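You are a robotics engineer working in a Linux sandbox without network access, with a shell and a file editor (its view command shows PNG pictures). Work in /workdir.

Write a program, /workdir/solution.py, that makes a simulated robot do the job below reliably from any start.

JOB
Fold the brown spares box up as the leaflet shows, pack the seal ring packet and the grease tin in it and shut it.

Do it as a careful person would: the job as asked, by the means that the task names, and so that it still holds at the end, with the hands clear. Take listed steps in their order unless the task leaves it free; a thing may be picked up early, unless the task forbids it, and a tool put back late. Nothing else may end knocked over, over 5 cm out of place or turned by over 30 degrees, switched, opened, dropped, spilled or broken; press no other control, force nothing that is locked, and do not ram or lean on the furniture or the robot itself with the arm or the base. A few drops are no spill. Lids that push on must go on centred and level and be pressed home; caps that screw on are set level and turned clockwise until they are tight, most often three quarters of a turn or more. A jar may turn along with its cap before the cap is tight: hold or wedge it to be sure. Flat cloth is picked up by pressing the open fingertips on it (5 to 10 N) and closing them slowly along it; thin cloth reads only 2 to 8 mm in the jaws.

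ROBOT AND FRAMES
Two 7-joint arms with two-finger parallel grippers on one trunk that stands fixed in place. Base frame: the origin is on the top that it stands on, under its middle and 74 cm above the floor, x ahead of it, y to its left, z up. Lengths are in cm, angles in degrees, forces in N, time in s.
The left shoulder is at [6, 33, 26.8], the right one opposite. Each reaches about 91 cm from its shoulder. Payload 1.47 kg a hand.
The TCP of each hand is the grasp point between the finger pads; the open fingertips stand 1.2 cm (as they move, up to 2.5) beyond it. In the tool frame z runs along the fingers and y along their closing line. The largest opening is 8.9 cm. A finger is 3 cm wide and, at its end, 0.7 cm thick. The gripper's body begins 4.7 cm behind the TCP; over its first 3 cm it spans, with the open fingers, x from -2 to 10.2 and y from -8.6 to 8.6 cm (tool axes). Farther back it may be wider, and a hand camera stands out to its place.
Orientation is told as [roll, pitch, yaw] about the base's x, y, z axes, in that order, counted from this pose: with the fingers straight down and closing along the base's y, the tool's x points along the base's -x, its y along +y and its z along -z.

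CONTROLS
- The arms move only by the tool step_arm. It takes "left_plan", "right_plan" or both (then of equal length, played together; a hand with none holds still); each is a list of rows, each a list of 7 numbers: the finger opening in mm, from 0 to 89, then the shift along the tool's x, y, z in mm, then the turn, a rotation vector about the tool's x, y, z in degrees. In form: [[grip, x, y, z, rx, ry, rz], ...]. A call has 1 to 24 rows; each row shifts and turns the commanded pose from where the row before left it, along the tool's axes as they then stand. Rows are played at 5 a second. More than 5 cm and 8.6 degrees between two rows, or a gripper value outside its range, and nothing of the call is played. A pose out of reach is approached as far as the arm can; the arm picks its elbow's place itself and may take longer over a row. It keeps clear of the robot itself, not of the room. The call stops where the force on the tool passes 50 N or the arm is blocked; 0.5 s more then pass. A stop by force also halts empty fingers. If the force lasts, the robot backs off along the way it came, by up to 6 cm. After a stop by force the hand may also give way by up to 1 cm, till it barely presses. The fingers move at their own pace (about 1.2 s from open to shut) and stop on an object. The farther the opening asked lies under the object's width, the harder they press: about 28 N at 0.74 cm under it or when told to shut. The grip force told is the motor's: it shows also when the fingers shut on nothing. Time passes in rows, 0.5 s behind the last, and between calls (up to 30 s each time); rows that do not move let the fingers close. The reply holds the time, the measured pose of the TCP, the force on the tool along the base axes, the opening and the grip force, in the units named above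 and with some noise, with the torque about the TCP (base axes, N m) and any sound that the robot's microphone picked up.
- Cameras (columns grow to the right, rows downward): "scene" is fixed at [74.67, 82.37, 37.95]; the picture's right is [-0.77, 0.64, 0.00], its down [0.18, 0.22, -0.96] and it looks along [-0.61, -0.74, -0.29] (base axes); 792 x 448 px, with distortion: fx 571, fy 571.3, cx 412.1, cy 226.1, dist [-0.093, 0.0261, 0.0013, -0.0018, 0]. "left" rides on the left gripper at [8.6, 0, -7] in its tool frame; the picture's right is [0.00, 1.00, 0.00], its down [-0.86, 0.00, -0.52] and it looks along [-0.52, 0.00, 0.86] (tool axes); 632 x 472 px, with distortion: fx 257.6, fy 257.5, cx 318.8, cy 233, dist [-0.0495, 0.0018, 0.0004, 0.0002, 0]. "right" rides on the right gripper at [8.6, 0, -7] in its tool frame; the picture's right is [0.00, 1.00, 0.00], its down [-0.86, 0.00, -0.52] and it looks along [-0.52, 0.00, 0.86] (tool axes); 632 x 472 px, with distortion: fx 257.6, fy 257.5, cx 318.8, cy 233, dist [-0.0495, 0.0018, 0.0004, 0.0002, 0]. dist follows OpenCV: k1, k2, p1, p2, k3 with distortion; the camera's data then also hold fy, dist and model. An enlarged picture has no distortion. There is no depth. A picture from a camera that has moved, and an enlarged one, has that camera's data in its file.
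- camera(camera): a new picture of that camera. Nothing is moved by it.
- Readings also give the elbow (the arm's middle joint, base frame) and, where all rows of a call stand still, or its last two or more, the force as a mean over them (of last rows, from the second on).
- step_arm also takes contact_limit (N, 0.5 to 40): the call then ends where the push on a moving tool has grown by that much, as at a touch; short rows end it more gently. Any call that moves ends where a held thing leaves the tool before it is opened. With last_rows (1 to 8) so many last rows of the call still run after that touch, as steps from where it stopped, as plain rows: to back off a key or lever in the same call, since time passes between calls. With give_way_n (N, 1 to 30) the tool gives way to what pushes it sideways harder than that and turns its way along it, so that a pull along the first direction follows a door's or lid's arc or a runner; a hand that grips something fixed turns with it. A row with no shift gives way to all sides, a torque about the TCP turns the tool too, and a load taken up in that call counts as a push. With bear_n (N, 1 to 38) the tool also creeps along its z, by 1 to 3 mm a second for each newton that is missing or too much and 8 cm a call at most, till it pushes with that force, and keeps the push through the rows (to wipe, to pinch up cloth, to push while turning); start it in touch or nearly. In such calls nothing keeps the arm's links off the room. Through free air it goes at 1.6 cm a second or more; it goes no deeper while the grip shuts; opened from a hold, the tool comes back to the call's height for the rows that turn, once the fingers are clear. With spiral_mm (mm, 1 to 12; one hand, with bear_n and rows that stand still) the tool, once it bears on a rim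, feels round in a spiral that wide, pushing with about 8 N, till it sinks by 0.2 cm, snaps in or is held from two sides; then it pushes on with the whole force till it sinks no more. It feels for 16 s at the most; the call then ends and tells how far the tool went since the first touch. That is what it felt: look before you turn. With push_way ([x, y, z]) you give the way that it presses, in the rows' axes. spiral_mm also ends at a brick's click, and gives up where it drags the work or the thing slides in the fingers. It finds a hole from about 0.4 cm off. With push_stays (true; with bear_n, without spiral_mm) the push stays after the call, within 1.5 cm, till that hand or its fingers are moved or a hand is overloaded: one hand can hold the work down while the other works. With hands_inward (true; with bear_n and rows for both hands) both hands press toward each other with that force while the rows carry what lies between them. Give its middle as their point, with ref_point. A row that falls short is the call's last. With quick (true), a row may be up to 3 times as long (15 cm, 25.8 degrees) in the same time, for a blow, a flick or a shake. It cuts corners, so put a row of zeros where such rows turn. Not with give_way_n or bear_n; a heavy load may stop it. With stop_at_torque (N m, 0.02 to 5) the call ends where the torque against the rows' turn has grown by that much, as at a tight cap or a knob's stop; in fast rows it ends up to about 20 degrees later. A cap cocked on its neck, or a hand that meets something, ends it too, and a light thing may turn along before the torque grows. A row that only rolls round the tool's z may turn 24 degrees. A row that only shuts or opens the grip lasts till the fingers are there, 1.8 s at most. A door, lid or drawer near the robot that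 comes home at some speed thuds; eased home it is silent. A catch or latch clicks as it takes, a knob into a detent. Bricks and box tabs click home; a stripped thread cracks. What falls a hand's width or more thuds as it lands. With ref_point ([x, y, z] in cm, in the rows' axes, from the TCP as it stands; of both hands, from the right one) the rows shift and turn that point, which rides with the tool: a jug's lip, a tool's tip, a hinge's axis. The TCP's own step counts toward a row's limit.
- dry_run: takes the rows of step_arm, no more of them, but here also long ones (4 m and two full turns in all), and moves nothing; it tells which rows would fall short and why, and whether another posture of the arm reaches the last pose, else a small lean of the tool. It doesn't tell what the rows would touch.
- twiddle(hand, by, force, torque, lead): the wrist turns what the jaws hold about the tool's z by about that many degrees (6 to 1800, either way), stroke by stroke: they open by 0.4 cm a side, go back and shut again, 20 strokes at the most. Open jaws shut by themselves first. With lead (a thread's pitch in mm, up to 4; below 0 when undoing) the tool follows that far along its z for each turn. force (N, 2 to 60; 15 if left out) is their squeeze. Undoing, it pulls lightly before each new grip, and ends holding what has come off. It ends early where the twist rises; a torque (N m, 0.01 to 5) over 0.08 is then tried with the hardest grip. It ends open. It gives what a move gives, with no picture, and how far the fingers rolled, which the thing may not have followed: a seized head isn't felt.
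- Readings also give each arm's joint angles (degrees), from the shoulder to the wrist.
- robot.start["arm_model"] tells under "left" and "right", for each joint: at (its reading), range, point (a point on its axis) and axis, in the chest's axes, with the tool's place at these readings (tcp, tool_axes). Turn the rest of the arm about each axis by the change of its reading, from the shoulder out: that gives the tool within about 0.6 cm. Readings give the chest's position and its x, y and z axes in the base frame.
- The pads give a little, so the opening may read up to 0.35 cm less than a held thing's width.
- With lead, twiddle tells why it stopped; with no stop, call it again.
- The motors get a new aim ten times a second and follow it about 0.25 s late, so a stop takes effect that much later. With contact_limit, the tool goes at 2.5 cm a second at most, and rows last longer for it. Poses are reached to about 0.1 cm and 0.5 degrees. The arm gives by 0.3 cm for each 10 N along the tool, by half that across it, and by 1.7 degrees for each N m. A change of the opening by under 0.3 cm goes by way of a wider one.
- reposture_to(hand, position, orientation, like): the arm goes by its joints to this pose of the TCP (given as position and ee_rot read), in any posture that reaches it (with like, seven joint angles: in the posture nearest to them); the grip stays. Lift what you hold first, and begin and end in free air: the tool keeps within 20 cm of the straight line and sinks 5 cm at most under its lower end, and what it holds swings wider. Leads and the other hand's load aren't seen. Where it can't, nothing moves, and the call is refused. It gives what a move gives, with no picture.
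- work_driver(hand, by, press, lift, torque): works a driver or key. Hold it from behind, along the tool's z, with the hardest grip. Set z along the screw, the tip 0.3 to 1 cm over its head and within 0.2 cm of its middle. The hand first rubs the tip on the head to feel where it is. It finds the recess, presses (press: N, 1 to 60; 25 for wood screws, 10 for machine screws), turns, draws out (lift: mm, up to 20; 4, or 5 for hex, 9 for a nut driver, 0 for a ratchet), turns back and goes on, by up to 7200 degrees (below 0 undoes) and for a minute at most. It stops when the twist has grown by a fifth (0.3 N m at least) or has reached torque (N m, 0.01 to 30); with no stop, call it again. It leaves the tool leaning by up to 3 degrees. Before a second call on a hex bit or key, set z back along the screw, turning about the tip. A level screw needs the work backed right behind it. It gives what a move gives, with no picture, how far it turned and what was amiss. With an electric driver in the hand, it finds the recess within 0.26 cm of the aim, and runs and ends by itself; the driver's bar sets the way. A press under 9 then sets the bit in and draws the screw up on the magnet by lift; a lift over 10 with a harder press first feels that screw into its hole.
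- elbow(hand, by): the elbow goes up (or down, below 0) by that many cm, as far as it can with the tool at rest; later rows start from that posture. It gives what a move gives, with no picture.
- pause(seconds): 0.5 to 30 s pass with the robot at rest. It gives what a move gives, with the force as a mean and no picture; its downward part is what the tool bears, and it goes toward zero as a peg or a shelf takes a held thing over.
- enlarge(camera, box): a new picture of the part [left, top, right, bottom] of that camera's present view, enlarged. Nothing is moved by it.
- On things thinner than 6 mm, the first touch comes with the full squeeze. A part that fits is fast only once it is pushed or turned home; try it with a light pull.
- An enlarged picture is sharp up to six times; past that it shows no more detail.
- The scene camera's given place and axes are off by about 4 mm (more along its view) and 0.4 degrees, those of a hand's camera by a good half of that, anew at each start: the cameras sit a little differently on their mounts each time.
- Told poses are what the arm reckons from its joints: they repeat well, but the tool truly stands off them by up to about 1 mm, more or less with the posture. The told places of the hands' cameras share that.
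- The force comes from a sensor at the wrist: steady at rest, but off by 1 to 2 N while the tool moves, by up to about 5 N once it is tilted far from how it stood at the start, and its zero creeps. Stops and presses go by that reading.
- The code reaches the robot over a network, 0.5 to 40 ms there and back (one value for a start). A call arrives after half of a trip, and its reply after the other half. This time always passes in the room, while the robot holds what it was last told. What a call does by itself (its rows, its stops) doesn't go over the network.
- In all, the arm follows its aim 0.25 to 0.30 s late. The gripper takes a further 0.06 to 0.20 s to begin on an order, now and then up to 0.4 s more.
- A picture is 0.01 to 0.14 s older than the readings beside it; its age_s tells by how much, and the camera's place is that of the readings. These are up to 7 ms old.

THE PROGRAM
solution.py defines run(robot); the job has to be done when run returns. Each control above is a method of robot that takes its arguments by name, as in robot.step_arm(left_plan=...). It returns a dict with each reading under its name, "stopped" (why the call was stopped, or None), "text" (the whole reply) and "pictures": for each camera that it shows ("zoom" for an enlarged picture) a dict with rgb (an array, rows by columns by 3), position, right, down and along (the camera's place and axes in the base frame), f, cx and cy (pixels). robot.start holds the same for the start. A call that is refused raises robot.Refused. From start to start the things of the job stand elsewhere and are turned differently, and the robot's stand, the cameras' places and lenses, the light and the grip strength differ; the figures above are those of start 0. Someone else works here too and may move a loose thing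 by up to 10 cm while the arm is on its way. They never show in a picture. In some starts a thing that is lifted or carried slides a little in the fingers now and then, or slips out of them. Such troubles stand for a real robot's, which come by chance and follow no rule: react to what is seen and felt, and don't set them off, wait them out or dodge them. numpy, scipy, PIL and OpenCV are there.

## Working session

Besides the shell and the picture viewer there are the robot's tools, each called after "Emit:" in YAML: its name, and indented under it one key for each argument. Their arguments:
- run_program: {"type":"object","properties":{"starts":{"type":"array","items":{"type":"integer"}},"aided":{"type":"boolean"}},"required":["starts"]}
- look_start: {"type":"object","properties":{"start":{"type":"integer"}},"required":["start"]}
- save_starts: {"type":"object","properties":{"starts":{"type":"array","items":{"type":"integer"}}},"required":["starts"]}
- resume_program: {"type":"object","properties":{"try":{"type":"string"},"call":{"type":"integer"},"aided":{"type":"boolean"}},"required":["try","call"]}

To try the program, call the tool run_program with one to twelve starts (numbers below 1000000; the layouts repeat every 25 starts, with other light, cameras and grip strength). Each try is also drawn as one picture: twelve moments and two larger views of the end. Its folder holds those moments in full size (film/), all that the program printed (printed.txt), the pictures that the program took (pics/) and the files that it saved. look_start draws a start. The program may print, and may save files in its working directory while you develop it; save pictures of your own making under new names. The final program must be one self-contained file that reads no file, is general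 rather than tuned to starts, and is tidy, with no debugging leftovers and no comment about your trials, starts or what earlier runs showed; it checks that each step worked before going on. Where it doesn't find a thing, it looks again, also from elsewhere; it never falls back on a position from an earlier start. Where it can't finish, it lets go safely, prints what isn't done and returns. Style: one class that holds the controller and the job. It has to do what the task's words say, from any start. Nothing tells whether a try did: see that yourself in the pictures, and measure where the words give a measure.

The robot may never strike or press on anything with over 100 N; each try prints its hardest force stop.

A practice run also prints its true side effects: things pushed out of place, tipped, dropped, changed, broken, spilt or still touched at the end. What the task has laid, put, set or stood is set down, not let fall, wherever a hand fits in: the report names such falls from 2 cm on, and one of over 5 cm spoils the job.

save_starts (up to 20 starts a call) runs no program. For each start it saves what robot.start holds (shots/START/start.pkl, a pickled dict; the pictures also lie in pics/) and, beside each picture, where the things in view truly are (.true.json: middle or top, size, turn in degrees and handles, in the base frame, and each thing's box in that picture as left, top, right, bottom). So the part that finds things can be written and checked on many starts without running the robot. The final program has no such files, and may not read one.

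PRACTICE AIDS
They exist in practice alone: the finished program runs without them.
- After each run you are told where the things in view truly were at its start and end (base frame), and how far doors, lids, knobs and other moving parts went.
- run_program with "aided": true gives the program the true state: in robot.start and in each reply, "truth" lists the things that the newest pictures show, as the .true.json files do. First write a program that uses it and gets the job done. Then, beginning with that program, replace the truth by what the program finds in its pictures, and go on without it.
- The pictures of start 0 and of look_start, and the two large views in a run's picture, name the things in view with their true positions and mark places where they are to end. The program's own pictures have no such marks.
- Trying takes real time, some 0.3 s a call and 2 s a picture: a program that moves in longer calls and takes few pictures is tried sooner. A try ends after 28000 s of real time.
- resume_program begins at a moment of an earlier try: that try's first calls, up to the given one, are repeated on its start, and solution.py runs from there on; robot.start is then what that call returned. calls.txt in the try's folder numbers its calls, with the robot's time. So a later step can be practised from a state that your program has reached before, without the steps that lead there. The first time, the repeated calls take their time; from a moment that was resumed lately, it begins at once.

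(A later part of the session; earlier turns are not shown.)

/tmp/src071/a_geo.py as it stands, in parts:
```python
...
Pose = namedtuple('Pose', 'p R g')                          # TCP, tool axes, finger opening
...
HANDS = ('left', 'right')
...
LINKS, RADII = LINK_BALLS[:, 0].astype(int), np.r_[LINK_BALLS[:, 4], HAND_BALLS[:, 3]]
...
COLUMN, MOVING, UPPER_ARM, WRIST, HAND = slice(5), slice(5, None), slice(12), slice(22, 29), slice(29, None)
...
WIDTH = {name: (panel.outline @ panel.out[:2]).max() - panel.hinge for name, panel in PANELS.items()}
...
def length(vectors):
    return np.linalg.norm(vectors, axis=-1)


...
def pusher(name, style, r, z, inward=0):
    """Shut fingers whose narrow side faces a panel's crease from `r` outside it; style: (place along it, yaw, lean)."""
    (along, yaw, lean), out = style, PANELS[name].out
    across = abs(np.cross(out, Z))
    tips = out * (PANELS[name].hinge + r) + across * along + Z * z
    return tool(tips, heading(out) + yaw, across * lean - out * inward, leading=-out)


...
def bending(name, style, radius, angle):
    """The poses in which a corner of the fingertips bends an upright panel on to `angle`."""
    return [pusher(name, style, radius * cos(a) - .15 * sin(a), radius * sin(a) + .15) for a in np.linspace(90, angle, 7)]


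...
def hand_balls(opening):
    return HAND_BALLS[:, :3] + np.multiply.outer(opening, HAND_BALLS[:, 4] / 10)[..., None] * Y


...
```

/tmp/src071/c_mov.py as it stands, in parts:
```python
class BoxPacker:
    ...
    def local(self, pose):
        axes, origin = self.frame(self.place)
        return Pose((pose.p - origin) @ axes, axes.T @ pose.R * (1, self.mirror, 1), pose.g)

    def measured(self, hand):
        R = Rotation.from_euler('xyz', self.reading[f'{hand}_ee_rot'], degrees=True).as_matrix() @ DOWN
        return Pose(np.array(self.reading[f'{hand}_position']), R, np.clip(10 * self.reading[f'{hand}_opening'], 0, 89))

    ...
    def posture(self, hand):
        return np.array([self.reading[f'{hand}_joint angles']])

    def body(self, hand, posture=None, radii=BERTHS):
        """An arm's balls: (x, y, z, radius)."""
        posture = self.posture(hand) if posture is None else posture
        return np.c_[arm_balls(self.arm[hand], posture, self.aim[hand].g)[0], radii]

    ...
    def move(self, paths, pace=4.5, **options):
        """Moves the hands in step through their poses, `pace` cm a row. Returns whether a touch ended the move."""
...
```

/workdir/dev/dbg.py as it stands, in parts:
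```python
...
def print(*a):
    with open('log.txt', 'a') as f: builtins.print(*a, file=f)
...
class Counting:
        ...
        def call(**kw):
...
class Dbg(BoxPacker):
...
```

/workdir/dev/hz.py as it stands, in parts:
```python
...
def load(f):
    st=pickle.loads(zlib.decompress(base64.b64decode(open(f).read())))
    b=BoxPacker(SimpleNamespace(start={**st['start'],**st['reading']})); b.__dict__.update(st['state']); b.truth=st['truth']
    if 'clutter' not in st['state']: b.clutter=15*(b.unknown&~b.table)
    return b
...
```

```bash
cd /workdir && cat src/e_vis.py src/h_job.py
```

```text
    # ---- Seeing ----

    def picture(self, hand):
        """A hand camera's view: per pixel, the evidence for card, table and each item, and none where the robot is."""
        shot = self.robot.camera(camera=hand)['pictures'][hand]
        view = SimpleNamespace(position=np.array(shot['position']), mount=self.mount[hand],
                               axes=np.array([shot['right'], shot['down'], shot['along']]),
                               focus=np.array([shot['f'], shot.get('fy', shot['f'])]),
                               centre=np.array([shot['cx'], shot['cy']]), seen=np.ones(shot['rgb'].shape[:2], bool))
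        log = np.log(cv2.GaussianBlur(shot['rgb'].astype('f'), (0, 0), .8) + 4)
        log -= self.white.setdefault(hand, white_of(log))
        lens = np.r_[np.c_[np.diag(view.focus), view.centre], [Z]]
        red, green, blue = cv2.split(cv2.undistort(log, lens, np.array(shot.get('dist', np.zeros(5)), float)))
        warmth, greenness, window = red - blue, green - (red + blue) / 2, np.ones((7, 7))
        warm, cold = np.minimum(cv2.dilate(warmth, window), .48), cv2.erode(warmth, window)
        card = np.clip((warmth - np.minimum((warm + cold) / 2, .31)) / np.maximum((warm - cold) / 2, .08), -1, 1)
        card[(warm < .34) | (green < -1.6) | (abs(greenness - .07) > .13)] = -1
        table = (abs(warmth + .39) < .2) & (abs(greenness) < .075) & (green > -1.6)
        greenish = (greenness > np.where(green > -1.6, .04, .2)) & (warmth < .15) & ~table
        tin = ndimage.binary_dilation(greenish & (greenness > .11), iterations=40, mask=greenish)  # its lid may glare
        coloured = table | tin | (card > 0) | (warm > .34) & (cold < -.2)
        view.seen[405:] = False
        view.seen = view.seen & (silhouette(view, self.robot_discs(view)) == 0) | coloured
        evidence = {'card': card, 'table': table * 2. - 1, 'grease tin': tin * 2. - 1,
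                    'seal ring packet': np.where(coloured, -1, green > -.6)}
        view.evidence = {kind: (values * view.seen).astype('f') for kind, values in evidence.items()}
        return self.without_leaflet(view)

    def robot_discs(self, view):
        """The outlines of the robot's balls and feet as a camera sees them."""
        discs = [slab(ring(FLANGE + .5, 16) + self.arm[hand].foot, 1.5) for hand in HANDS]
        for *centre, radius in np.concatenate([POLE_BALLS] + [self.body(hand, radii=RADII) for hand in HANDS]):
            ray, radius = centre - view.position, radius + .7
            if length(ray) > radius + 1 and ray @ view.axes[2] > .25 * length(ray):
                across = np.linalg.svd(ray[None])[2][1:]
                discs.append(centre + ring(radius / np.sqrt(1 - (radius / length(ray)) ** 2), 12) @ across)
        return discs

    def without_leaflet(self, view):
        """The view without the misleading evidence of the leaflet's paper and drawings."""
        if self.leaflet is not None:
            board = silhouette(view, [at_height(placed(LEAFLET, self.leaflet), LEAFLET[:, 1] * LEAFLET_SLOPE)]) > 0
            patches, _ = ndimage.label(view.evidence['card'] > 0)
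            view.evidence['card'][board & ~np.isin(patches, patches[~board])] = -1
            view.evidence['seal ring packet'][board] = view.evidence['table'][board] = 0
        return view

    def look(self, yaws=(0, 180), places=(-7, 22), height=29, pitch=15):
        """Brings both hand cameras over the box, or over places along it, and returns their views."""
        out = max(0, 21 - self.place[0])
        self.engage([[Way(yaw, [tool(np.array([out + u - 6.5 * cos(yaw), v, height]), yaw, (-pitch * cos(yaw), 0), 89)])
                      for u in offsets for yaw in yaws] for v, offsets in zip(places, ((-2, 3, 8), (3, 8)))])
        return [self.picture(hand) for hand in HANDS]

    def box_solids(self, place, angles):
        frames, (axes, origin) = panel_frames(angles), self.frame(place)
        return [(slab(panel.outline, CARD) @ frames[name][0].T + frames[name][1]) @ axes.T + origin
                for name, panel in PANELS.items()]

    def fit_box(self, views, creases):
        """The box's place, its lean and the angles of the named creases that fit the views best.

        What the views don't show stays as it is expected."""
        creases = dict.fromkeys(SEESAW * ('back wall' in self.creased) + creases)
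        start = np.r_[self.place, [self.angle[name] for name in creases]]
        steps, least = np.r_[1, 1, 2, np.full(len(creases), 8)], [-60 * name.endswith(' ear') for name in creases]

        def state(values):
            return values[:3], {**self.angle, **dict(zip(creases, np.clip(values[3:], least, 130)))}

        def score(values):
            return support(views, 'card', self.box_solids(*state(values))) - 15 * abs((values - start) / steps).sum()

        values = np.r_[climb(lambda first: score(np.r_[first, start[3:]]), start[:3], steps[:3], 1), start[3:]]
        span = min(2, len(creases))
        for k in range(len(creases) - span + 1):
            values = max([values] + [np.r_[values[:3 + k], angles, values[3 + k + span:]] for angles in
                                     product(*(range(low, 105, 15) for low in least[k:k + span]))], key=score)
        return state(climb(score, values, steps, 4))

    def share_of(self, views, kind):
        """The share of the box's expected outline in which `kind` is seen."""
        solids = self.box_solids(self.place, self.angle)
        inside = np.concatenate([view.evidence[kind][silhouette(view, solids) > 0] for view in views])
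        return inside.clip(0).sum() / (abs(inside).sum() + 300)

    def survey(self):
        """Finds the blank, the table and the leaflet; the blank seen from two sides shows how the cameras sit."""
        for height in (34, 42):
            views = self.look((180,), (-20, 20), height, 35) + self.look((0,), (-20, 20), height)
            outlines = [panel.outline for panel in PANELS.values()]
            share, place = best_match(from_above(views, 'card', CARD), outlines, [], range(-90, 270, 5))
            if share > .6:
                break
        else:
            raise RuntimeError('no flat box blank is in sight')

        def score(values):
            self.mount['left'][:], self.mount['right'][:] = values[3:6], values[6:]
            solids = self.box_solids(values[:3], self.angle)
            return support(views, 'card', solids) - 100 * (values[3:] ** 2).sum()

        values = climb(score, np.r_[place, np.zeros(6)], np.r_[.4, .4, 1, np.full(6, .2)], 3)
        score(values)
        self.place, self.mirror = values[:3], np.sign(cos(values[2]))
        blank = covered(self.box_solids(self.place, self.angle))
        bare = from_above(views, 'table', 0)
        table = ndimage.binary_opening(bare > 0, iterations=3)
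        patches, _ = ndimage.label(table | ndimage.binary_dilation(blank, iterations=4))
        top = GRID[table & (patches == patches[cells(self.place)])]
        self.table = ((GRID >= top.min(0)) & (GRID <= top.max(0))).all(-1)
        paper = np.where(ndimage.binary_dilation(blank), -1, -bare) * self.table
        share, place = best_match(paper, [band(0, 3, 21, 21)], [band(-2, 3, 26, 26)], range(0, 360, 2))
        self.leaflet = place if share > .25 else None
        self.find_items([self.without_leaflet(view) for view in views])
        items = covered([placed(ITEMS[name] * 1.6, place) for name, place in self.items.items() if place is not None])
        things, _ = ndimage.label(~(table | ndimage.binary_dilation(blank, iterations=3) | items))
        self.bare = (things == 0) | (np.bincount(things.ravel())[things] < 20)
        beside = self.table.any(1, keepdims=True) & (abs(GRID[..., 1]) > 40)
        taken = ~self.bare & (from_above(views, 'table', 0) < 0) & beside
        on_table, off_table = (ndimage.binary_dilation(ndimage.binary_erosion(taken & part, iterations=7), iterations=17,
                                                       mask=~self.bare) for part in (self.table, ~self.table))
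        self.clutter = np.where(on_table, 34, 15 * off_table)

    def inspect(self, creases):
        """Measures where the box and the items are, how the box leans and how far the named creases are folded."""
        for height in (29, 40, 34):
            self.retreat()
            with suppress(RuntimeError, self.robot.Refused):
                views = self.look(height=height)
                self.place, self.angle = self.fit_box(views, creases)
                if self.share_of(views, 'card') > .86:
                    return self.find_items(views)
        raise RuntimeError('the box is not in sight')

    def find_item(self, views, name):
        """The item's place in these views, or None."""
        outline = ITEMS[name]
        turns = range(0, 180, 10) if len(outline) == 4 else [0]
        evidence = from_above(views, name, ITEM_HEIGHT) * self.table
        share, place = best_match(evidence, [outline], [outline * 1.4], turns)
        if share < .6:
            return None
        return climb(lambda at: support(views, name, [slab(placed(outline, at), ITEM_HEIGHT)]), place, (.4, .4, 4), 3)

    def find_items(self, views):
        """Notes where the items are seen. One that may be hidden keeps its place, unless bare table is seen there."""
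        for view, name in product(views, ITEMS):
            hidden = silhouette(view, self.box_solids(self.place, self.angle)[1:]) > 0
            view.evidence[name][hidden & (view.evidence[name] < 0)] = 0
        for name, before in self.items.items():
            place = self.find_item(views, name)
            if place is not None:
                self.items[name] = place
                self.packed.discard(name)
                if self.locked and abs(self.in_box_frame(place)[:2]).max() < 7:
                    self.packed.add(name)
            elif before is not None and name not in self.packed:
                if from_above(views, 'table', 0)[covered([placed(ITEMS[name], before)])].mean() > .4:
                    self.items[name] = None

    def undisturbed(self, step, tolerance):
        """Whether a glance shows the box, and the item to be taken, where they were; if not, they are found anew."""
        views, before = [self.picture(hand) for hand in HANDS], self.items.get(step.item)
        if self.share_of(views, 'table') > tolerance:
            self.inspect(step.creases)
            return False
        if not step.item:
            return True
        self.find_items(views)
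        return not step.done() and self.items[step.item] is not None and length((self.items[step.item] - before)[:2]) < .7

    # ---- The job ----

    def folded(self, names, angle):
        return all(self.angle[name] > angle for name in names)

    def stands(self, name, angle):
        """Whether a panel's crease is set. A side whose ears are in can't be bent any farther."""
        return name in self.creased and self.angle[name] > angle or any(PANELS[ear].parent == name for ear in self.creased)

    def steps(self):
        """The leaflet's steps, with the packing before the last one."""
        def raising(label, names):
            return Step(f'raise the {label}', partial(self.folded, names, 33), partial(self.raise_pair, names), names)

        def setting(name, action, angle, least, *also):
            return Step(f'fold the {name}', partial(self.stands, name, least), partial(action, name, angle), (name, *also))

        return [
            raising('sides', SIDES),
            *(setting(name, self.overfold, 150, 68) for name in SIDES),
            *(setting(name, self.fold_ear, 153, 76, PANELS[name].parent) for name in FRONT_EARS),
            *(setting(name, self.fold_ear, 165, 80, PANELS[name].parent) for name in BACK_EARS),
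            Step('square the sides', lambda: self.squared, self.square_sides, SIDES),
            Step('roll the front wall over', partial(self.folded, FRONT[:1], 70), self.roll_front, FRONT + SIDES),
            Step('lock the front wall', lambda: self.locked, self.lock_front, FRONT[:1]),
            Step('fold the back wall up', lambda: 'back wall' in self.creased, self.raise_back, SEESAW),
            Step('lay the lid open', lambda: sum(map(self.angle.get, SEESAW)) < 5 or self.folded(WINGS, 33), self.lay_open,
                 SEESAW),
            raising('wings', WINGS),
            *(setting(name, self.overfold, 161, 75) for name in WINGS),
            setting('flap', self.fold_flap, 129, 45),
            *(Step(f'pack the {name}', partial(self.packed.__contains__, name),
                   partial(self.carry, name, partial(self.free_spots, name)), item=name) for name in ITEMS),
            Step('shut the lid', lambda: self.angle['back wall'] + self.angle['lid'] > 175, self.shut,
                 ('lid', 'flap'))]

    def prepare(self, action):
        """Plans an action. Returns the room for it, the action as it waits for its parts, its roles and the parts."""
        roles = next(action)
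        room, parts = self.plan(roles)
        return room, action, roles, parts

    def attempt(self, step, may_move):
        """Gets ready for a step, makes sure that nothing has been moved meanwhile, and carries it out."""
        for tolerance in .05, .05, .12, .2, .4, .6:
            if step.item:
                self.search(step.item)
            if step.done():
                return
            self.map_room([step.item])
            room, action, roles, parts = self.prepare(step.action())
            if step.item and self.cramped(step.item, room):
                drawing = self.prepare(self.draw_out(step.item))
                if drawing[0] > min(room, 0):
                    room, action, roles, parts = drawing
            if may_move and not self.well_placed(self.place, step.creases):
                room = -9
            if may_move and room < ENOUGH and self.angle['back wall'] < 45:
                may_move, place = False, self.better_place(step, room)
                if place is not None:
                    self.move_box(place)
                    continue
            parts = self.engage(roles, parts)
            if self.undisturbed(step, tolerance) and self.descend(parts, step) and self.undisturbed(step, tolerance):
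                with suppress(StopIteration):
                    action.send(parts)
                return
            self.retreat()
        raise RuntimeError('things are not where they were seen')

    def work(self, steps, most):
        """Attempts the first step that the pictures don't show as done, till none is left."""
        tries = Counter()
        while step := next((step for step in steps if not step.done()), None):
            if tries[step.label] == most:
                raise RuntimeError(f'could not {step.label}')
            if not tries[step.label]:
                self.tried = []
            tries[step.label] += 1
            try:
                self.attempt(step, step.creases and tries[step.label] <= 2)
            except (RuntimeError, self.robot.Refused) as trouble:
                print(f'Trying to {step.label}: {trouble}.')
            self.inspect(step.creases)

    def run(self):
        steps = self.steps()
        try:
            self.retreat()
            self.survey()
            self.work(steps, 6)
            print('The box is folded, packed and shut.')
        except (RuntimeError, self.robot.Refused) as trouble:
            self.retreat()
            print(f'Stopped: {trouble}. Not done:', '; '.join(step.label for step in steps if not step.done()))


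def run(robot):
    BoxPacker(robot).run()
```

```bash
cd /workdir && cat src/g_pack.py; cat dev/c; cat dev/f; cat dev/dbg.py
```

```text
    # ---- Packing ----

    def in_box_frame(self, place):
        axes, origin = self.frame(self.place)
        return np.r_[(place[:2] - origin[:2]) @ axes[:2, :2], heading(turn(Z, place[2])[:, 0] @ axes)]

    def in_base_frame(self, place):
        axes, origin = self.frame(self.place)
        return np.r_[axes[:2, :2] @ place[:2] + origin[:2], heading(axes @ turn(Z, place[2])[:, 0])]

    def free_spots(self, name):
        """The places in the tray that keep an item clear of the other one and of where the wings and the flap go in."""
        spots = [np.r_[placed(np.array([(7.2 - ITEMS[name].max(), aside)]), (0, 0, yaw))[0], yaw]
                 for yaw in (0, 90, 180, 270) for aside in (2, -2)]
        others = [placed(points_on(ITEMS[other]), self.in_box_frame(self.items[other])) for other in self.packed - {name}]
        gaps = [min([1.1] + [length(placed(ITEMS[name], spot)[:, None] - other).min() for other in others])
                for spot in spots]
        return [spot for spot, between_them in zip(spots, gaps) if between_them > max(gaps) - .2]

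    def leeway(self, name, taken):
        """A map of how far an item would keep off these cells, the other item and all that isn't bare table."""
        others = [placed(ITEMS[other], place) for other, place in self.items.items() if other != name and place is not None]
        return distance_to(taken | covered(others) | ~self.table | ~self.bare) - ITEMS[name].max()

    def cramped(self, name, room):
        """Whether an item lies too near to where the robot stands to be taken with so much room."""
        return self.off_posts(placed(points_on(ITEMS[name]), self.items[name])).min() < (10 if room < ENOUGH else 4)

    def draw_out(self, name):
        """Draws an item out into the open under the fingertips, since the open hand can't get round it where it lies."""
        at, start = self.items[name][:2], self.in_box_frame(self.items[name])
        ends = at + ring(7, 24)
        merit = self.off_posts(ends) + ends[:, 0] / 2 + np.minimum(0, self.leeway(name, self.swept(self.place)))[cells(ends)]
        merit[~self.table[cells(ends[:, None] + ring(4, 4))].all(1)] = -99
        pull = (self.in_box_frame(np.r_[ends[merit.argmax()], 0]) - start) * (1, 1, 0)
        away = self.in_box_frame(np.r_[at, heading(min(at - self.posts()[:, :2], key=length))])[2]
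        top, ways = placed(ITEMS[name] * (1 - 1.3 / ITEMS[name].max(0)), start), []
        for (facing, share), lean, yaw in product(((heading(pull), 0), (away, 1)), (15, 30, 42), (90, -90)):
            outward = turn(Z, facing)[:2, 0]
            tips = np.r_[start[:2] + (top[(top @ outward).argmax()] - start[:2]) * share, ITEM_HEIGHT]
            pose = standing(tool(tips, facing + yaw, lean * outward))
            ways.append(Way(None, [pose, shifted(pose, pull)]))
        part, _ = yield [ways, self.idle()]
        self.press(part.hand, part.path[0], 6)
        self.move({part.hand: [shifted(self.here(part.hand), pull)]}, contact_limit=12)

    def carry(self, name, spots):
        """Takes an item by its width and sets it down on one of the places that spots() gives."""
        def pose(place, yaw, lean, z, opening):
            grasp = tool(np.r_[place[:2] + (cos(yaw), sin(yaw)) * np.array(lean / 50), z], yaw,
                         (-lean * cos(yaw), -lean * sin(yaw)), ITEM_WIDTH)
            return shifted(grasp, Z * 1.5 * abs(sin(lean)))._replace(g=opening)

        x, y, _ = self.items[name]
        start, front, ways = self.in_box_frame(self.items[name]), self.in_box_frame(np.array([max(x, 21), y, 0])), []
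        for lean, yaw in product((0, 15, -15, 30, 42), start[2] + np.arange(0, 360, 180 if len(ITEMS[name]) == 4 else 45)):
            ends = [(spot, spot[2] + flip) for spot in spots() for flip in (0, 180) if lean * cos(flip) >= 0]
            ends.sort(key=lambda end: -cos(end[1] - yaw))
            for k in sorted(np.unique([spot[:2] for spot, _ in ends], True, axis=0)[1])[:4]:
                spot, end = ends[k]
                ways.append(Way(spot, [pose(start, yaw, lean, .3, 76), pose(start, yaw, lean, RIM + 2.5, ITEM_WIDTH),
                                       pose(front, yaw, lean, RIM + 2.5, ITEM_WIDTH),
                                       pose(spot, end, lean, RIM + 2.5, ITEM_WIDTH), pose(spot, end, lean, .6, ITEM_WIDTH)]))
        part, _ = yield [ways, self.idle()]
        hand, (*way, end) = part.hand, [pose._replace(g=0) for pose in part.path[1:]]
        self.move({hand: part.path[:1]}, .3)
        self.carrying = True
        if abs(self.grip(hand, 0) - ITEM_WIDTH) > 7:
            raise RuntimeError('the grasp failed')
        self.items[name] = None
        self.move({hand: way}, 2.5)
        self.items[name] = self.in_base_frame(part.style)
        if self.move({hand: [shifted(end, Z * .5)]}, contact_limit=5):
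            print(f'The {name} touched something on its way down.')
        else:
            self.zero[hand] = np.array(self.reading[f'{hand}_contact_force'])
            self.move({hand: [shifted(end, Z * -.5)]}, .1, contact_limit=3)
        self.grip(hand, ITEM_WIDTH + 12)

    def search(self, name):
        """Looks along the table till the item is found."""
        for x, y, pitch in (24, 18, 25), (24, 40, 20), (20, 50, 30), (27, 22, -10):
            if self.items[name] is None:
                self.engage([[Way(None, [self.local(tool(np.array([x, side, 30]), yaw, (pitch, 0), 89))]) for yaw in (0, 180)]
                             for side in (y, -y)])
                self.find_items([self.picture(hand) for hand in HANDS])
        if self.items[name] is None:
            raise RuntimeError('it is nowhere to be seen')

    # ---- Moving the box ----

    def moved(self, pose, place):
        """A pose as it would stand if it went along with the box to another place."""
        (axes, origin), (new_axes, new_origin) = self.frame(self.place), self.frame(place)
        return Pose((new_axes @ pose.p + new_origin - origin) @ axes, axes.T @ new_axes @ pose.R, pose.g)

    def drag(self, place):
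        """Drags the flat blank some way toward a place under both hands, which slip on it a little."""
        ends = np.array([(0, -3), (0, 25)])
        share = min(1, 12 / length(placed(ends, place) - placed(ends, self.place)).max())
        place, roles = self.place + (place - self.place) * share, []
        for out, rows in (-1, (-5, -14)), (1, (22, 8)):
            poses = [tool(np.array([u, v, CARD]), yaw) for u in (0, 4, -4, 7, -7) for v in rows for yaw in (out * 90, 0, 180)]
            paths = [[pose, shifted(pose, 1.25 * (self.moved(pose, place).p - pose.p))] for pose in poses]
            roles.append([Way(None, path) for path in paths if all(map(self.over_table, path))])
        parts = yield roles
        self.move({part.hand: [shifted(part.path[0], Z * .1)] for part in parts})
        self.move({part.hand: [self.here(part.hand)] * 6 + [shifted(part.path[1], Z * .1)] for part in parts}, .8, bear_n=7)
        self.place = place

    def slide(self, place):
        """Takes the box by a side wall and slides it to a place."""
        ways = [Way(None, [astride, *(self.moved(astride, at) for at in np.linspace(self.place, place, 4))])
                for astride, _ in self.pinches(SIDES, (3, 0, 5.5, -3, -5.5), [0])]
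        part, _ = yield [ways, self.idle()]
        self.pinch(part)
        self.move({part.hand: [pose._replace(g=0) for pose in part.path[2:]]}, 1.2)
        self.grip(part.hand, part.path[0].g)
        inside = {name: self.in_box_frame(self.items[name]) for name in self.packed}
        self.place = place
        self.items.update({name: self.in_base_frame(spot) for name, spot in inside.items()})

    def lying(self, points, places):
        """Points of the box frame in the base frame, with the box at a place or at each of many."""
        return at_height(placed(points * (self.mirror, 1, 1), places), points[:, 2])

    def card_off_posts(self, places, creases=()):
        """How far the raised card keeps off where the robot stands, with the box at these places."""
        (x, y), angle = np.moveaxis(self.posts()[:, :2] - places[..., None, :2], -1, 0), places[..., 2:]
        posts = np.stack([(x * cos(angle) + y * sin(angle)) * self.mirror, y * cos(angle) - x * sin(angle)], -1)
        return (KDTree(self.raised_points(creases)[:, :2]).query(posts)[0] - self.posts()[:, 2]).min(-1)

    def well_placed(self, places, creases, margin=0):
        """Whether at these places the box stands firmly on the table and is free to be folded."""
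        free = self.card_off_posts(places, creases) > .4 + margin
        firm = self.table[cells(places[..., None, :2] + ring(5.5 + margin, 4))].all(-1)
        return free & firm

    def swept(self, place):
        """The map cells that the box passes over on its way to a place."""
        return covered(self.lying(self.box_points(), np.linspace(self.place, place, 5)))

    def clear_of(self, swept, name):
        at = self.items[name]
        return at is None or name in self.packed or distance_to(swept)[cells(placed(ITEMS[name], at))].min() > 2

    def likely_places(self, step):
        """The places that the box can be brought to, where it is well placed and the hands alone would have room."""
        def hand_fits(pose):
            balls = self.lying(hand_balls(pose.g) @ pose.R.T + pose.p, places)
            room = (free_around(field, balls) - RADII[HAND]).min(1), gap(balls, RADII[HAND], fixed[:, :3], fixed[:, 3])
            return (np.minimum(*room) > ENOUGH) | (pose.p[2] > 30)

        height, card = self.heights(ITEMS), at_height(rim_of(self.box_points()), 0)
        field, off_things = distance_field(height), distance_to((height > 0) & (self.off_posts(GRID) > 0))
        fixed = np.concatenate([POLE_BALLS[:8]] + [self.body(hand)[:3] for hand in HANDS])
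        places = np.array(list(product(np.arange(11, 36, .75), range(-45, 46, 3), range(-42, 43, 6)))) + Z * 90 * (1 - self.mirror)
        places = places[self.well_placed(places, step.creases, .7)]
        tight = min(.5, self.card_off_posts(self.place))
        for share in 1, .8, .6, .4, .2:
            on_the_way = self.place + (places - self.place) * share
            places = places[(self.card_off_posts(on_the_way) > tight) &
                            (off_things[cells(self.lying(card, on_the_way))].min(1) >= share)]
        for ways in filter(None, next(step.action())):
            places = places[np.any([np.all(list(map(hand_fits, way.path)), 0) for way in ways], 0)]
        return places

    def better_place(self, step, room):
        """A place of the box where the arms have clearly more room for a step than here, or None."""
        here, best, places = self.place, (room + .5, None), self.likely_places(step)
        cost = abs(places - (24.5, -6 * self.mirror, 90 - 90 * self.mirror)) @ (.5, .3, .08) + abs(places - here) @ (.1, .1, .02)
        for name, at in self.items.items():
            if at is not None and name not in self.packed:
                cost += 1.5 * (length(self.lying(self.box_points()[::7], places) - at * (1, 1, 0)).min(1) < ITEMS[name].max() + 3)
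        for _ in places[:16]:
            place = places[cost.argmin()]
            aside = [name for name in ITEMS if name in self.packed or not self.clear_of(self.swept(place), name)]
            self.place = place
            self.map_room(aside)
            room, self.place = self.prepare(step.action())[0], here
            cost += np.interp(abs(places - place) @ (.5, .3, .1), (0, .1, 2), (99, min(3, AMPLE - room), 0))
            if room > best[0]:
                best = room, place
            if room > 2 * ENOUGH:
                break
        self.map_room()
        return best[1]

    def parking(self, name, swept):
        """Places on the bare table where an item is handy, and well out of the box's way."""
        off_tall = np.minimum(self.off_posts(GRID), distance_to(self.heights(ITEMS) > RIM))
        free = np.minimum(self.leeway(name, swept), off_tall - 5 - ITEMS[name].max())
        merit = (4 * np.minimum(free, 2.5) + np.minimum(distance_to(swept), 15) / 2 - length(GRID - self.items[name][:2]) / 25
                 - np.maximum(0, abs(GRID[..., 0] - 30) - 14) / 4 - np.maximum(0, length(GRID) - 52) / 3)
        spots, least = [], merit.max() - 6
        while len(spots) < 4 and merit.max() > least:
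            spots.append(GRID.reshape(-1, 2)[merit.argmax()])
            merit -= np.interp(length(GRID - spots[-1]), (8, 40), (6, 0))
        return [self.in_box_frame(np.r_[spot, yaw]) for spot in spots for yaw in (0, 90, 180, 270)]

    def move_box(self, place):
        """Clears the items out of the way and brings the box to a place."""
        swept = self.swept(place)
        steps = [Step(f'set the {name} aside', partial(self.clear_of, swept, name),
                      partial(self.carry, name, partial(self.parking, name, swept)), item=name)
                 for name in sorted(ITEMS, key=lambda name: self.items[name] is not None and self.cramped(name, 0))]
        action = partial(self.slide if self.folded(SIDES, 33) else self.drag, place)
        self.work(steps + [Step('move the box', lambda: (abs(self.place - place) < (.9, 1.2, 3)).all(), action)], 9)

#!/usr/bin/env python3
# dev/c run start [from-call] : compact log, only what is remarkable
import sys,re,subprocess
run=sys.argv[1]
for s in sys.argv[2].split(','):
    t=subprocess.run(['bash','/workdir/dev/l',f'{run}_start{s}'],capture_output=True,text=True).stdout
    first=int(sys.argv[3]) if len(sys.argv)>3 else 0
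    out=[];last=None;n=0
    for l in t.splitlines():
        if re.match('[A-Z]{3}',l) and not l.startswith('END'): l='\n'+l.lower().replace('the ','').replace('fold ','').replace('seal ring ','').replace('grease ','')+':'
        elif l.startswith('   refused'): l='rf'
        elif l.startswith('  room') and '->' not in l:
            r=float(l.split()[1]); l='r%.1f'%r if r<1.5 else ''
        elif l.startswith('  #'):
            m=re.match(r'  #(\d+) t\d+ \[(.*?)\] err \[(.*?)\](.*)',l); n=int(m[1]); p=[float(x) for x in m[2].split()]; e=[float(x) for x in m[3].split()]
            l='#'+m[1]
            if last is None or max(abs(a-b)/k for a,b,k in zip(p,last,(1,1,3)))>1: l+=' @%.0f,%.0f,%.0f'%tuple(p)
            last=p
            if max(abs(a)/k for a,k in zip(e,(.4,.4,1.2)))>1: l+=' err[%s]'%m[3]
            l+=m[4].rstrip().replace('/nan','')
        elif l.startswith('Trying'): l='!'+l.split(': ',1)[1][:60]
        elif l.startswith('   STOP'): l=('held' if 'held' in l else 'BLOCK' if 'blocked' in l else 'FORCE' if 'passed its limit' in l else 'touch')+l.split()[1]
        elif l.startswith('table'): l=''
        elif 'heard' in l: l='('+l.split('heard')[1].strip(': ')[:24]+')'
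        else: l=l.strip().replace('touched on the way down','touch').replace(' None','')[:90]
        if l and n>=first: out.append(l)
    print('==',s,'\n'.join(l for l in ' '.join(out).split('\n') if len(sys.argv)>3 or re.search('[!@?(]|touch|BUMP|FORCE|BLOCK|SHORT|dist|err|END|r-|r0',l.replace('(click, click)',''))))
#!/bin/bash
# dev/f run pattern nth lines
bash /workdir/dev/l $1 v | awk -v a="$2" '$0~a{c++} c>='$3'{print}' | cut -c1-170 | sed 's/^ *\. //' | head -$4

import pickle, time, base64, zlib, builtins, traceback
np.set_printoptions(precision=1, suppress=True, linewidth=200)
def print(*a):
    with open('log.txt', 'a') as f: builtins.print(*a, file=f)
def short(n): return {'flap':'FL','front wall':'FW','far wing':'fG','near wing':'nG'}.get(n) or ''.join(w[0] if w in('far','near') else w[0].upper() for w in n.split())
KEEP='squared white mount place mirror angle creased locked clicks items packed leaflet table clutter bare'.split()
class Counting:
    def __init__(s, robot, n): s.r, s.n, s.truth, s.shots = robot, n, {}, []; s.start, s.Refused = robot.start, robot.Refused
    def __getattr__(s, name):
        def call(**kw):
            s.n += 1
            try: r = getattr(s.r, name)(**kw)
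            except s.Refused as e: s.n -= 1; print('   refused', s.n, kw.get('hand'), np.round(kw.get('like',0)), str(e)[:70]); raise
            t = r.get('truth') or []
            for x in (t.get('things') if isinstance(t, dict) else t): s.truth[x['name'].replace('brown spares box', '').strip() or 'box'] = x
            for k, x in s.truth.items():
                if 'centre' in x and 'now' not in x and k not in ('box', 'inside', *ITEMS):
                    c = np.r_[x['centre'], x.get('yaw', 0) / 5]; o = s.__dict__.setdefault('was', {}).setdefault(k, c)
                    if abs(c - o).max() > .25: print('   BUMP', s.n, k, c - o, name, kw.get('hand'), *[np.array(q[h + '_joint angles']) for h in HANDS if kw.get('hand', h) == h for q in (s.__dict__.get('last', s.start), r) if 'left_position' in q]); s.was[k] = c
            if 'left_position' in r: s.last = r
            if r.get('stopped') and kw.get('contact_limit') != 3: print('   STOP', s.n, name, r['stopped'][:110], *[h[0] + str(np.array(r[h + '_contact_force'])) + 'z%.1f' % r[h + '_position'][2] for h in HANDS])
            if 'short' in r['text']: print('   SHORT', s.n, [l[-75:] for l in r['text'].split('\n') if 'short' in l][:1])
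            for l in r['text'].split('\n'):
                if 'heard' in l: print('   ', l)
            if name == 'camera': s.shots.append(r['pictures'][kw['camera']])
            return r
        return call
class Dbg(BoxPacker):
    def __init__(s, robot):
        st = pickle.loads(zlib.decompress(base64.b64decode(STATE))) if STATE else None
        r = Counting(robot, st['n'] if st else 0)
        if st: r.start = {**st['start'], **st['reading'], **{k:v for k,v in robot.start.items() if k!='arm_model'}}
        BoxPacker.__init__(s, r); s.inside = False; s.t0=time.time()
        if st: s.__dict__.update({k:v for k,v in st['state'].items() if v is not None})
        s.resumed = bool(st)
        if st and 'clutter' not in st['state']: s.clutter = 15 * (s.unknown & ~s.table)
        if st and 'creased' not in st['state']:
            s.creased = {n for n in PANELS if s.angle[n] > 60}; s.robot.truth = st['truth']; s.angle.update(s.true_angles())
    def true_angles(s):
        T = s.robot.truth; m = {'far': 'right', 'near': 'left'} if s.mirror > 0 else {'far': 'left', 'near': 'right'}
        name = lambda n: ' '.join(m.get(w, {'wing': 'lid wing', 'flap': 'lid flap'}.get(w, w)) for w in n.split())
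        A = {n: T[name(n)]['now'] for n in PANELS if name(n) in T}; A['base'] = T.get('box', {}).get('tilt', 0)
        if 'back wall' in A: A['back wall'] -= A['base']
        return A if T else {}
    def true_place(s):
        T = s.robot.truth
        if 'back wall' not in T: return np.full(3, np.nan)
        a = heading(T['back wall']['axis']); a = (a + 90) % 360 - 90
        return np.r_[placed(np.array([[0, -9.65]]), np.r_[T['back wall']['pivot'][:2], a])[0], a]
    def report(s):
        A = s.true_angles(); T = s.robot.truth; old = getattr(s, 'old', {})
        show = [n for n in PANELS if (abs(A.get(n, s.angle[n]) - old.get(n, (0,0))[0]) > 3 or abs(s.angle[n] - old.get(n, (0,0))[1]) > 6)]
        s.old = {**old, **{n: (A.get(n, s.angle[n]), s.angle[n]) for n in show}}
        items = [n[0] + ('?' if p is None else str(p[:2] - T[n]['centre'][:2])) for n, p in s.items.items() if p is None or n in T and length(p[:2] - T[n]['centre'][:2]) > .5]
        print('  #%d t%.0f' % (s.robot.n, s.reading['t']), s.place, 'err', s.place - s.true_place(), ' '.join('%s=%.0f/%.0f' % (short(n), s.angle[n], A.get(n, np.nan)) for n in show), *items)
        keep = lambda d: {k: v for k, v in d.items() if k not in ('pictures', 'truth')}
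        open('s%d.st' % s.robot.n, 'wb').write(base64.b64encode(zlib.compress(pickle.dumps(dict(n=s.robot.n, start=keep(s.robot.start), reading=keep(s.reading), truth=T, state={k: getattr(s, k, None) for k in KEEP})))))
    def survey(s):
        if s.resumed: return s.white or s.inspect(())
        BoxPacker.survey(s); print('table', GRID[s.table].min(0), GRID[s.table].max(0), 'leaflet', s.leaflet, list(s.items.values())); s.report()
    def inspect(s, *a):
        s.inside = False; prior = pickle.loads(pickle.dumps({k: getattr(s, k, None) for k in KEEP}))
        try: BoxPacker.inspect(s, *a)
        finally:
            s.report()
            shots=[{**x,'rgb':cv2.imencode('.jpg',x['rgb'],[cv2.IMWRITE_JPEG_QUALITY,97,cv2.IMWRITE_JPEG_SAMPLING_FACTOR,cv2.IMWRITE_JPEG_SAMPLING_FACTOR_444])[1]} for x in s.robot.shots[-2:]]; s.robot.shots.clear()
            open('v%d.vw' % s.robot.n, 'wb').write(zlib.compress(pickle.dumps(dict(prior=prior, creases=a, shots=shots, angles=s.true_angles(), place=s.true_place()))))
    def attempt(s, step, may_move):
        s.count = getattr(s, 'count', Counter()); s.count[step.label] += 1
        if step.label == UNTIL or str(s.count.total() - 1) == UNTIL or s.count[step.label] > (20 if 'move' in step.label else 5 if step.item else 3) or s.robot.n > 1250: raise SystemExit
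        print(step.label.upper()); s.label = step.label; BoxPacker.attempt(s, step, may_move)
    def fit_box(s, *a):
        r = BoxPacker.fit_box(s, *a); s.fits = getattr(s, 'fits', [])[:3] + [r[0]]; return r
    def plan(s, *a):
        r = BoxPacker.plan(s, *a); s.last_room = r[0]; return r
    def better_place(s, step, room):
        t = time.time(); p = BoxPacker.better_place(s, step, room); print('  room %.1f -> ' % room, p, '%.1f %.0fs' % (s.last_room, time.time() - t)); return p
    def undisturbed(s, step, tol):
        n, p, b = s.robot.n + 2, s.place, s.items.get(step.item); s.fits = []; r = BoxPacker.undisturbed(s, step, tol); a = s.items.get(step.item)
        if not r: print('  disturbed', n, s.place - p, *([a if a is None else a - b] if step.item else []))
        return r
    def descend(s, parts, step):
        print('  room %.1f' % s.last_room, [(p.hand[0], p.style[0] if isinstance(p.style,tuple) and callable(p.style[-1]) else p.style) for p in parts]); r = BoxPacker.descend(s, parts, step); s.inside = r; s.seen = s.true_angles()
        return r
    def move(s, paths, *a, **kw):
        try: return BoxPacker.move(s, paths, *a, **kw)
        finally:
            if s.inside:
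                A = s.true_angles(); ch = [n for n in A if abs(A[n] - s.seen.get(n, 0)) > 2]; s.seen.update({n: A[n] for n in ch})
                print('     .', s.robot.n, *[h[0] + str(s.force(h)) for h in HANDS if h in paths or length(s.force(h)) > 2], *['g%.1f' % s.measured(h).g for h in paths if s.measured(h).g > 1], ' '.join('%s=%.0f' % (short(n), A[n]) for n in ch), s.true_place() - s.place if A else '')
def run(robot):
    b = Dbg(robot)
    try: b.run()
    except SystemExit: pass
    except Exception: print(traceback.format_exc()[-900:])
    print('END t%.0f real %.0f cpu %.0f'%(b.reading['t'],time.time()-b.t0,time.process_time()))
```

```bash
cd /workdir && sed -n '78,93p' runs/071_start37/calls.txt | cut -c1-330; dev/f 071_start47 "FOLD THE NEAR SIDE" 1 14 | cut -c1-200; ls runs/071_start37 | head -30; cat dev/hz.py
```

```text
78 152.6 s reposture_to
79 153.7 s reposture_to
80 155.2 s reposture_to
81 155.2 s camera
82 155.3 s camera
83 158.5 s step_arm
84 158.5 s camera
85 158.6 s camera
86 159.8 s step_arm
87 160.8 s step_arm
88 161.6 s step_arm
89 162.3 s step_arm
90 163.1 s step_arm
91 166.9 s step_arm
92 168.4 s step_arm
93 170.5 s step_arm
FOLD THE NEAR SIDE
  room 2.4 [(l, (-7.5, 0, 0)), (r)]
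179 r[-1. -1. 3.1] [0.1 -0.3 -0.]
180 r[-3.2 -3.1 12.5] [0.1 -0.3 -0.]
181 r[-2.6 -3.4 14.9] [0.1 -0.3 -0.]
182 r[-3.4 -4.1 18.] [0.1 -0.3 -0.]
183 r[-2.6 -1.8 16.8] [0.1 -0.3 -0.]
184 r[-1. -1. 15.6] [0.1 -0.3 -0.]
   STOP 185 step_arm stopped in row 15 (right hand): the force on the tool passed its limit at 50 N (the readings are from after th l[-1.6 0.6 3.4]z5.4 r[-0.9 0.4 0.9]z3.
185 l[-1.9 -0. 3.] nS=129 [0.8 -0.3 1.7]
Trying to fold the near side: stopped in row 15 (right hand): the force on the tool passed its limit at 50 N (the readings are from after the stop); the commanded pose is
  #193 t325 [28.6 -4.4 6.1] err [-0. 0.4 0.4] nS=68/69 g[0.3 0.4]
FOLD THE NEAR SIDE
  room 2.8 [(l, (-4, 0, 0)), (r)]
calls.txt
film
film.png
log.txt
pics
printed.txt
s128.st
s150.st
s16.st
s174.st
s192.st
s219.st
s241.st
s265.st
s294.st
s321.st
s375.st
s402.st
s420.st
s466.st
s495.st
s50.st
s523.st
s550.st
s579.st
s599.st
s621.st
s639.st
s689.st
s76.st
import glob,json,pickle,sys,time,os
os.environ['OMP_NUM_THREADS']=os.environ['OPENBLAS_NUM_THREADS']='1'
exec(''.join(open(f).read() for f in sorted(glob.glob('/workdir/src/*.py'))))
np.set_printoptions(precision=1,suppress=True,linewidth=190)
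def make(k):
    T={x['name']:x for f in glob.glob('/workdir/shots/%d/pics/*.true.json'%k) for x in json.load(open(f))['things']}
    b=BoxPacker(SimpleNamespace(start=pickle.load(open('/workdir/shots/%d/start.pkl'%k,'rb'))))
    P=lambda n:np.r_[T[n]['centre'][:2],T[n]['yaw']] if n in T else np.r_[25,-30*b.mirror,0.]
    b.place=P('brown spares box'); b.mirror=np.sign(cos(b.place[2])); b.place[2]=(b.place[2]+90)%360-90
    b.items={n:P(n) for n in ITEMS}
    if 'leaflet' in T: l=P('leaflet'); b.leaflet=np.r_[placed(np.array([[0,-9.6]]),l)[0],l[2]]; far=b.leaflet[0]+21
    else: b.leaflet=np.r_[b.place[0]-27,b.place[1],90]; far={1:37,2:37,4:37,10:37,20:37,22:37,23:37,6:42,7:27,15:27}.get(k,32)
    b.table=(GRID[...,0]<far)&(GRID[...,1]*b.mirror>-{15:75,20:67,2:52,6:52,10:52,24:70}.get(k,47 if far>35 else 42)); b.clutter=34*((GRID[...,1]*b.mirror>46)&((GRID[...,0]>28)&(far>45)|(GRID[...,0]<-5)&(GRID[...,1]>55)))
    return b
AFTER={1:dict.fromkeys(SIDES,50),3:dict.fromkeys(SIDES,86),7:{**dict.fromkeys(FRONT_EARS+BACK_EARS,88),**dict.fromkeys(SIDES,80)},8:dict.fromkeys(SIDES,86),9:dict.fromkeys(SIDES+FRONT,90),13:dict.fromkeys(WINGS,48),15:dict.fromkeys(WINGS,92),16:{'flap':77}}
def advance(b,i):
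    b.angle.update(AFTER.get(i+1,{})); b.locked=i>=9
    if i==16:
        n='seal ring packet'; s=b.free_spots(n)[2]; A,o=b.frame(b.place); b.items[n]=np.r_[A[:2,:2]@s[:2]+o[:2],b.place[2]+90]; b.packed.add(n)
if __name__=='__main__':
  for k in map(int,sys.argv[1:]):
    b=make(k); out=[]; t=time.time()
    for i,s in enumerate(b.steps()):
        b.map_room([s.item]); out.append(b.plan(next(s.action()))[0]); advance(b,i)
    print('%2d'%k,' '.join('%4.1f'%x if x>-5 else '  --' for x in out),b.place,'%.0fs'%(time.time()-t),flush=True)
import zlib,base64
def load(f):
    st=pickle.loads(zlib.decompress(base64.b64decode(open(f).read())))
    b=BoxPacker(SimpleNamespace(start={**st['start'],**st['reading']})); b.__dict__.update(st['state']); b.truth=st['truth']
    if 'clutter' not in st['state']: b.clutter=15*(b.unknown&~b.table)
    return b
def why(b,h,q=None,field=None):
    q=b.posture(h) if q is None else q; B=b.body(h,q); out=[]
    def near(A,C,ia=0):
        d=length(A[:,None,:3]-C[:,:3])-A[:,3:]-C[:,3]; i,j=np.unravel_index(d.argmin(),d.shape); return '%.1f(%d,%d)'%(d.min(),i+ia,j)
    f=free_around(b.room if field is None else field,B[5:,:3])-B[5:,3]
    print(h,q[0],'other',near(B[5:],b.body(OTHER[h]),5),'pole',near(B[5:],POLE_BALLS,5),'wrist',near(B[WRIST],B[UPPER_ARM],22),'hand',near(B[HAND],B[UPPER_ARM],29),'field %.1f(%d)'%(f.min(),f.argmin()+5))
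```

```bash
cd /workdir && cat > /tmp/q.py <<'E'
exec(open('dev/hz.py').read().split("if __name__")[0]); exec('import zlib'+open('dev/hz.py').read().split("import zlib")[1])
for run,st,calls,style in (('071_start37','s76',(84,85),(0,180,15)),('071_start47',None,(177,178),(-7.5,0,0))):
    if st is None:
        ns=sorted(int(f.split('/s')[-1][:-3]) for f in glob.glob(f'runs/{run}/s*.st')); st='s%d'%max(n for n in ns if n<calls[0])
    b=load(f'runs/{run}/{st}.st')
    for c in calls:
        f=glob.glob(f'runs/{run}/pics/*{c:03d}_*.json') or glob.glob(f'runs/{run}/pics/*')[:5]
        print(f)
E
python3 /tmp/q.py; cat dev/pc
```

```text
['runs/071_start37/pics/136_right.png', 'runs/071_start37/pics/544_left.json', 'runs/071_start37/pics/609_left.json', 'runs/071_start37/pics/371_left.png', 'runs/071_start37/pics/162_left.png']
['runs/071_start37/pics/136_right.png', 'runs/071_start37/pics/544_left.json', 'runs/071_start37/pics/609_left.json', 'runs/071_start37/pics/371_left.png', 'runs/071_start37/pics/162_left.png']
['runs/071_start47/pics/147_right.json', 'runs/071_start47/pics/321_left.json', 'runs/071_start47/pics/459_right.png', 'runs/071_start47/pics/090_right.png', 'runs/071_start47/pics/007_left.json']
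['runs/071_start47/pics/147_right.json', 'runs/071_start47/pics/321_left.json', 'runs/071_start47/pics/459_right.png', 'runs/071_start47/pics/090_right.png', 'runs/071_start47/pics/007_left.json']
#!/usr/bin/env python3
# dev/pc run cols width call...  -> /tmp/a.png of the pictures taken by those calls
import sys,glob,re; sys.path.insert(0,'/workdir/dev'); from vis import mont
d=glob.glob('/workdir/runs/'+sys.argv[1]+'*')[0]
calls=[int(l.split()[0]) for l in open(d+'/calls.txt') if l.split()[-1]=='camera']
pics=sorted(glob.glob(d+'/pics/*.png'),key=lambda f:int(re.findall(r'(\d+)_[a-z]+\.png',f)[0]))
m=dict(zip(calls[::-1],pics[::-1])); mont([m[int(c)] for c in sys.argv[4:]],'/tmp/a.png',int(sys.argv[2]),int(sys.argv[3]))
```

```bash
cd /workdir && cat >> dev/hz.py <<'E'

def shot_pose(run,call):
    """Tool pose (base frame) of the hand whose camera was read by this call."""
    import re
    d='/workdir/runs/'+run; calls=[int(l.split()[0]) for l in open(d+'/calls.txt') if l.split()[-1]=='camera']
    pics=sorted(glob.glob(d+'/pics/*.png'),key=lambda f:int(re.findall(r'(\d+)_[a-z]+\.png',f)[0]))
    f=dict(zip(calls[::-1],pics[::-1]))[call]; j=json.load(open(f[:-4]+'.json'))
    C=np.array([j['right'],j['down'],j['along']]); T=np.array([[0,1,0],[-.856,0,-.517],[-.517,0,.856]])
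    R=C.T@T; return f.split('_')[-1][:-4],Pose(np.array(j['position'])-R@(8.6,0,-7),R,0)
def before(run,call):
    ns=[int(f.split('/s')[-1][:-3]) for f in glob.glob(f'/workdir/runs/{run}/s*.st')]; return load(f'/workdir/runs/{run}/s%d.st'%max(n for n in ns if n<call))
E
sed -i "s/^if __name__=='__main__':/if __name__=='__main__' and sys.argv[0].endswith('hz.py'):/" dev/hz.py
cat > /tmp/q.py <<'E'
exec(open('dev/hz.py').read())
for run,calls,style in (('071_start37',(84,85),(0,180,15)),('071_start47',(177,178),(-7.5,0,0))):
    b=before(run,calls[0])
    for c in calls:
        h,p=shot_pose(run,c); l=b.local(p); print(run,h,l.p,'x',l.R[:,0].round(2),'z',l.R[:,2].round(2))
        for a,q in zip(np.linspace(90,150,7),bending('near side',style,3.93,150)):
            A=hand_balls(0)@q.R.T+q.p; B=hand_balls(0)@l.R.T+l.p-Z*.9; d=length(A[:,None]-B)-RADII[HAND][:,None]-RADII[HAND]; print('   %d: %.1f'%(a,d.min()),[int(x) for x in np.unravel_index(d.argmin(),d.shape)],end='')
        print()
E
python3 /tmp/q.py
```

```text
071_start37 left [ 1.7 -6.   3.7] x [-0.1 -0.9 -0.4] z [-0.3  0.4 -0.9]
   90: 5.4 [3, 2]   100: 5.0 [3, 2]   110: 4.6 [3, 2]   120: 4.3 [3, 2]   130: 4.0 [3, 2]   140: 3.9 [3, 2]   150: 3.7 [3, 2]
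071_start37 right [-16.1   0.6   4.4] x [ 1.  0. -0.] z [-0.  -0.3 -1. ]
   90: -3.7 [1, 4]   100: -3.9 [1, 4]   110: -3.9 [1, 4]   120: -3.7 [1, 4]   130: -3.3 [1, 4]   140: -2.9 [2, 4]   150: -3.0 [2, 4]
071_start47 left [-16.1  -7.4   4.6] x [-1. -0.  0.] z [-0.  0. -1.]
   90: -2.5 [0, 2]   100: -2.8 [3, 1]   110: -3.3 [3, 1]   120: -3.8 [3, 1]   130: -4.1 [3, 1]   140: -4.2 [3, 1]   150: -4.1 [3, 1]
071_start47 right [ 2.9 -2.9  3.7] x [ 0.9  0.  -0.4] z [-0.4  0.  -0.9]
   90: 6.2 [2, 2]   100: 5.5 [2, 2]   110: 4.9 [2, 2]   120: 4.3 [2, 2]   130: 3.8 [2, 2]   140: 3.3 [2, 2]   150: 2.9 [2, 2]
```

```bash
cd /workdir && dev/c 071 37,47 0 | cut -c1-200 | grep -n "side\|==" | head -20; cat > /tmp/x1.py <<'E'
def run(robot):
    b = Dbg(robot); b.inside=True; b.seen={}
    for h in HANDS: b.aim[h]=b.aim[h]._replace(g=0)
    name,style,radius='near side',(0,180,15),WIDTH['near side']*.755
    path=[pusher(name, style, r, z) for r, z in ((5.5, 1.5), (3, 2), (1.2, radius - .6))]+bending(name, style, radius, 150)
    print([b.posture(h) for h in HANDS])
    try:
        b.move({'right':path[:6]},1)
        for p in path[6:]:
            b.move({'right':[p]},1)
            A,B=(b.body(h,radii=RADII) for h in HANDS); d=length(A[:,None,:3]-B[:,:3])-A[:,3:]-B[:,3]; print(d.min(),np.unravel_index(d.argmin(),d.shape), b.measured('left').p)
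    except RuntimeError as e: print(e)
    robot.enlarge(camera='scene',box=[330,130,630,300])
E
bash dev/mk "" runs/071_start37/s76.st /tmp/x1.py
```

```text
1:== 37 #16 @17,12,12 
2:raise sides: #50 fS=52/52 nS=52/51 
3:far side: #76 fS=85/85 fFE=0/-11 fBE=0/-11 
4:near side: FORCE91 !stopped in row 15 (left hand): the force on the tool passed  #99 @21,14,16 nS=69/70 
5:near side: #128 nS=84/84 nFE=0/-7 nBE=0/-7 
7:set packet aside: #150 
8:set tin aside: #174 
13:square sides: #321 fS=85/85 nS=86/85 
26:== 47 #15 @19,12,-4 
27:raise sides: room -9.0 -> [24.5 -6. 0.] 2.8 4s 
28:set packet aside: #39 
29:set tin aside: #62 
32:far side: #168 fS=86/84 fFE=0/-8 fBE=0/-8 g[0.3 0.4] 
33:near side: FORCE185 !stopped in row 15 (right hand): the force on the tool passed #193 @29,-4,6 nS=68/69 g[0.3 0.4] 
34:near side: #224 nS=83/84 nFE=0/-8 nBE=0/-8 g[0.3 0.4] 
39:square sides: #354 fS=86/85 nS=84/85 g[0.3 0.4] 
```

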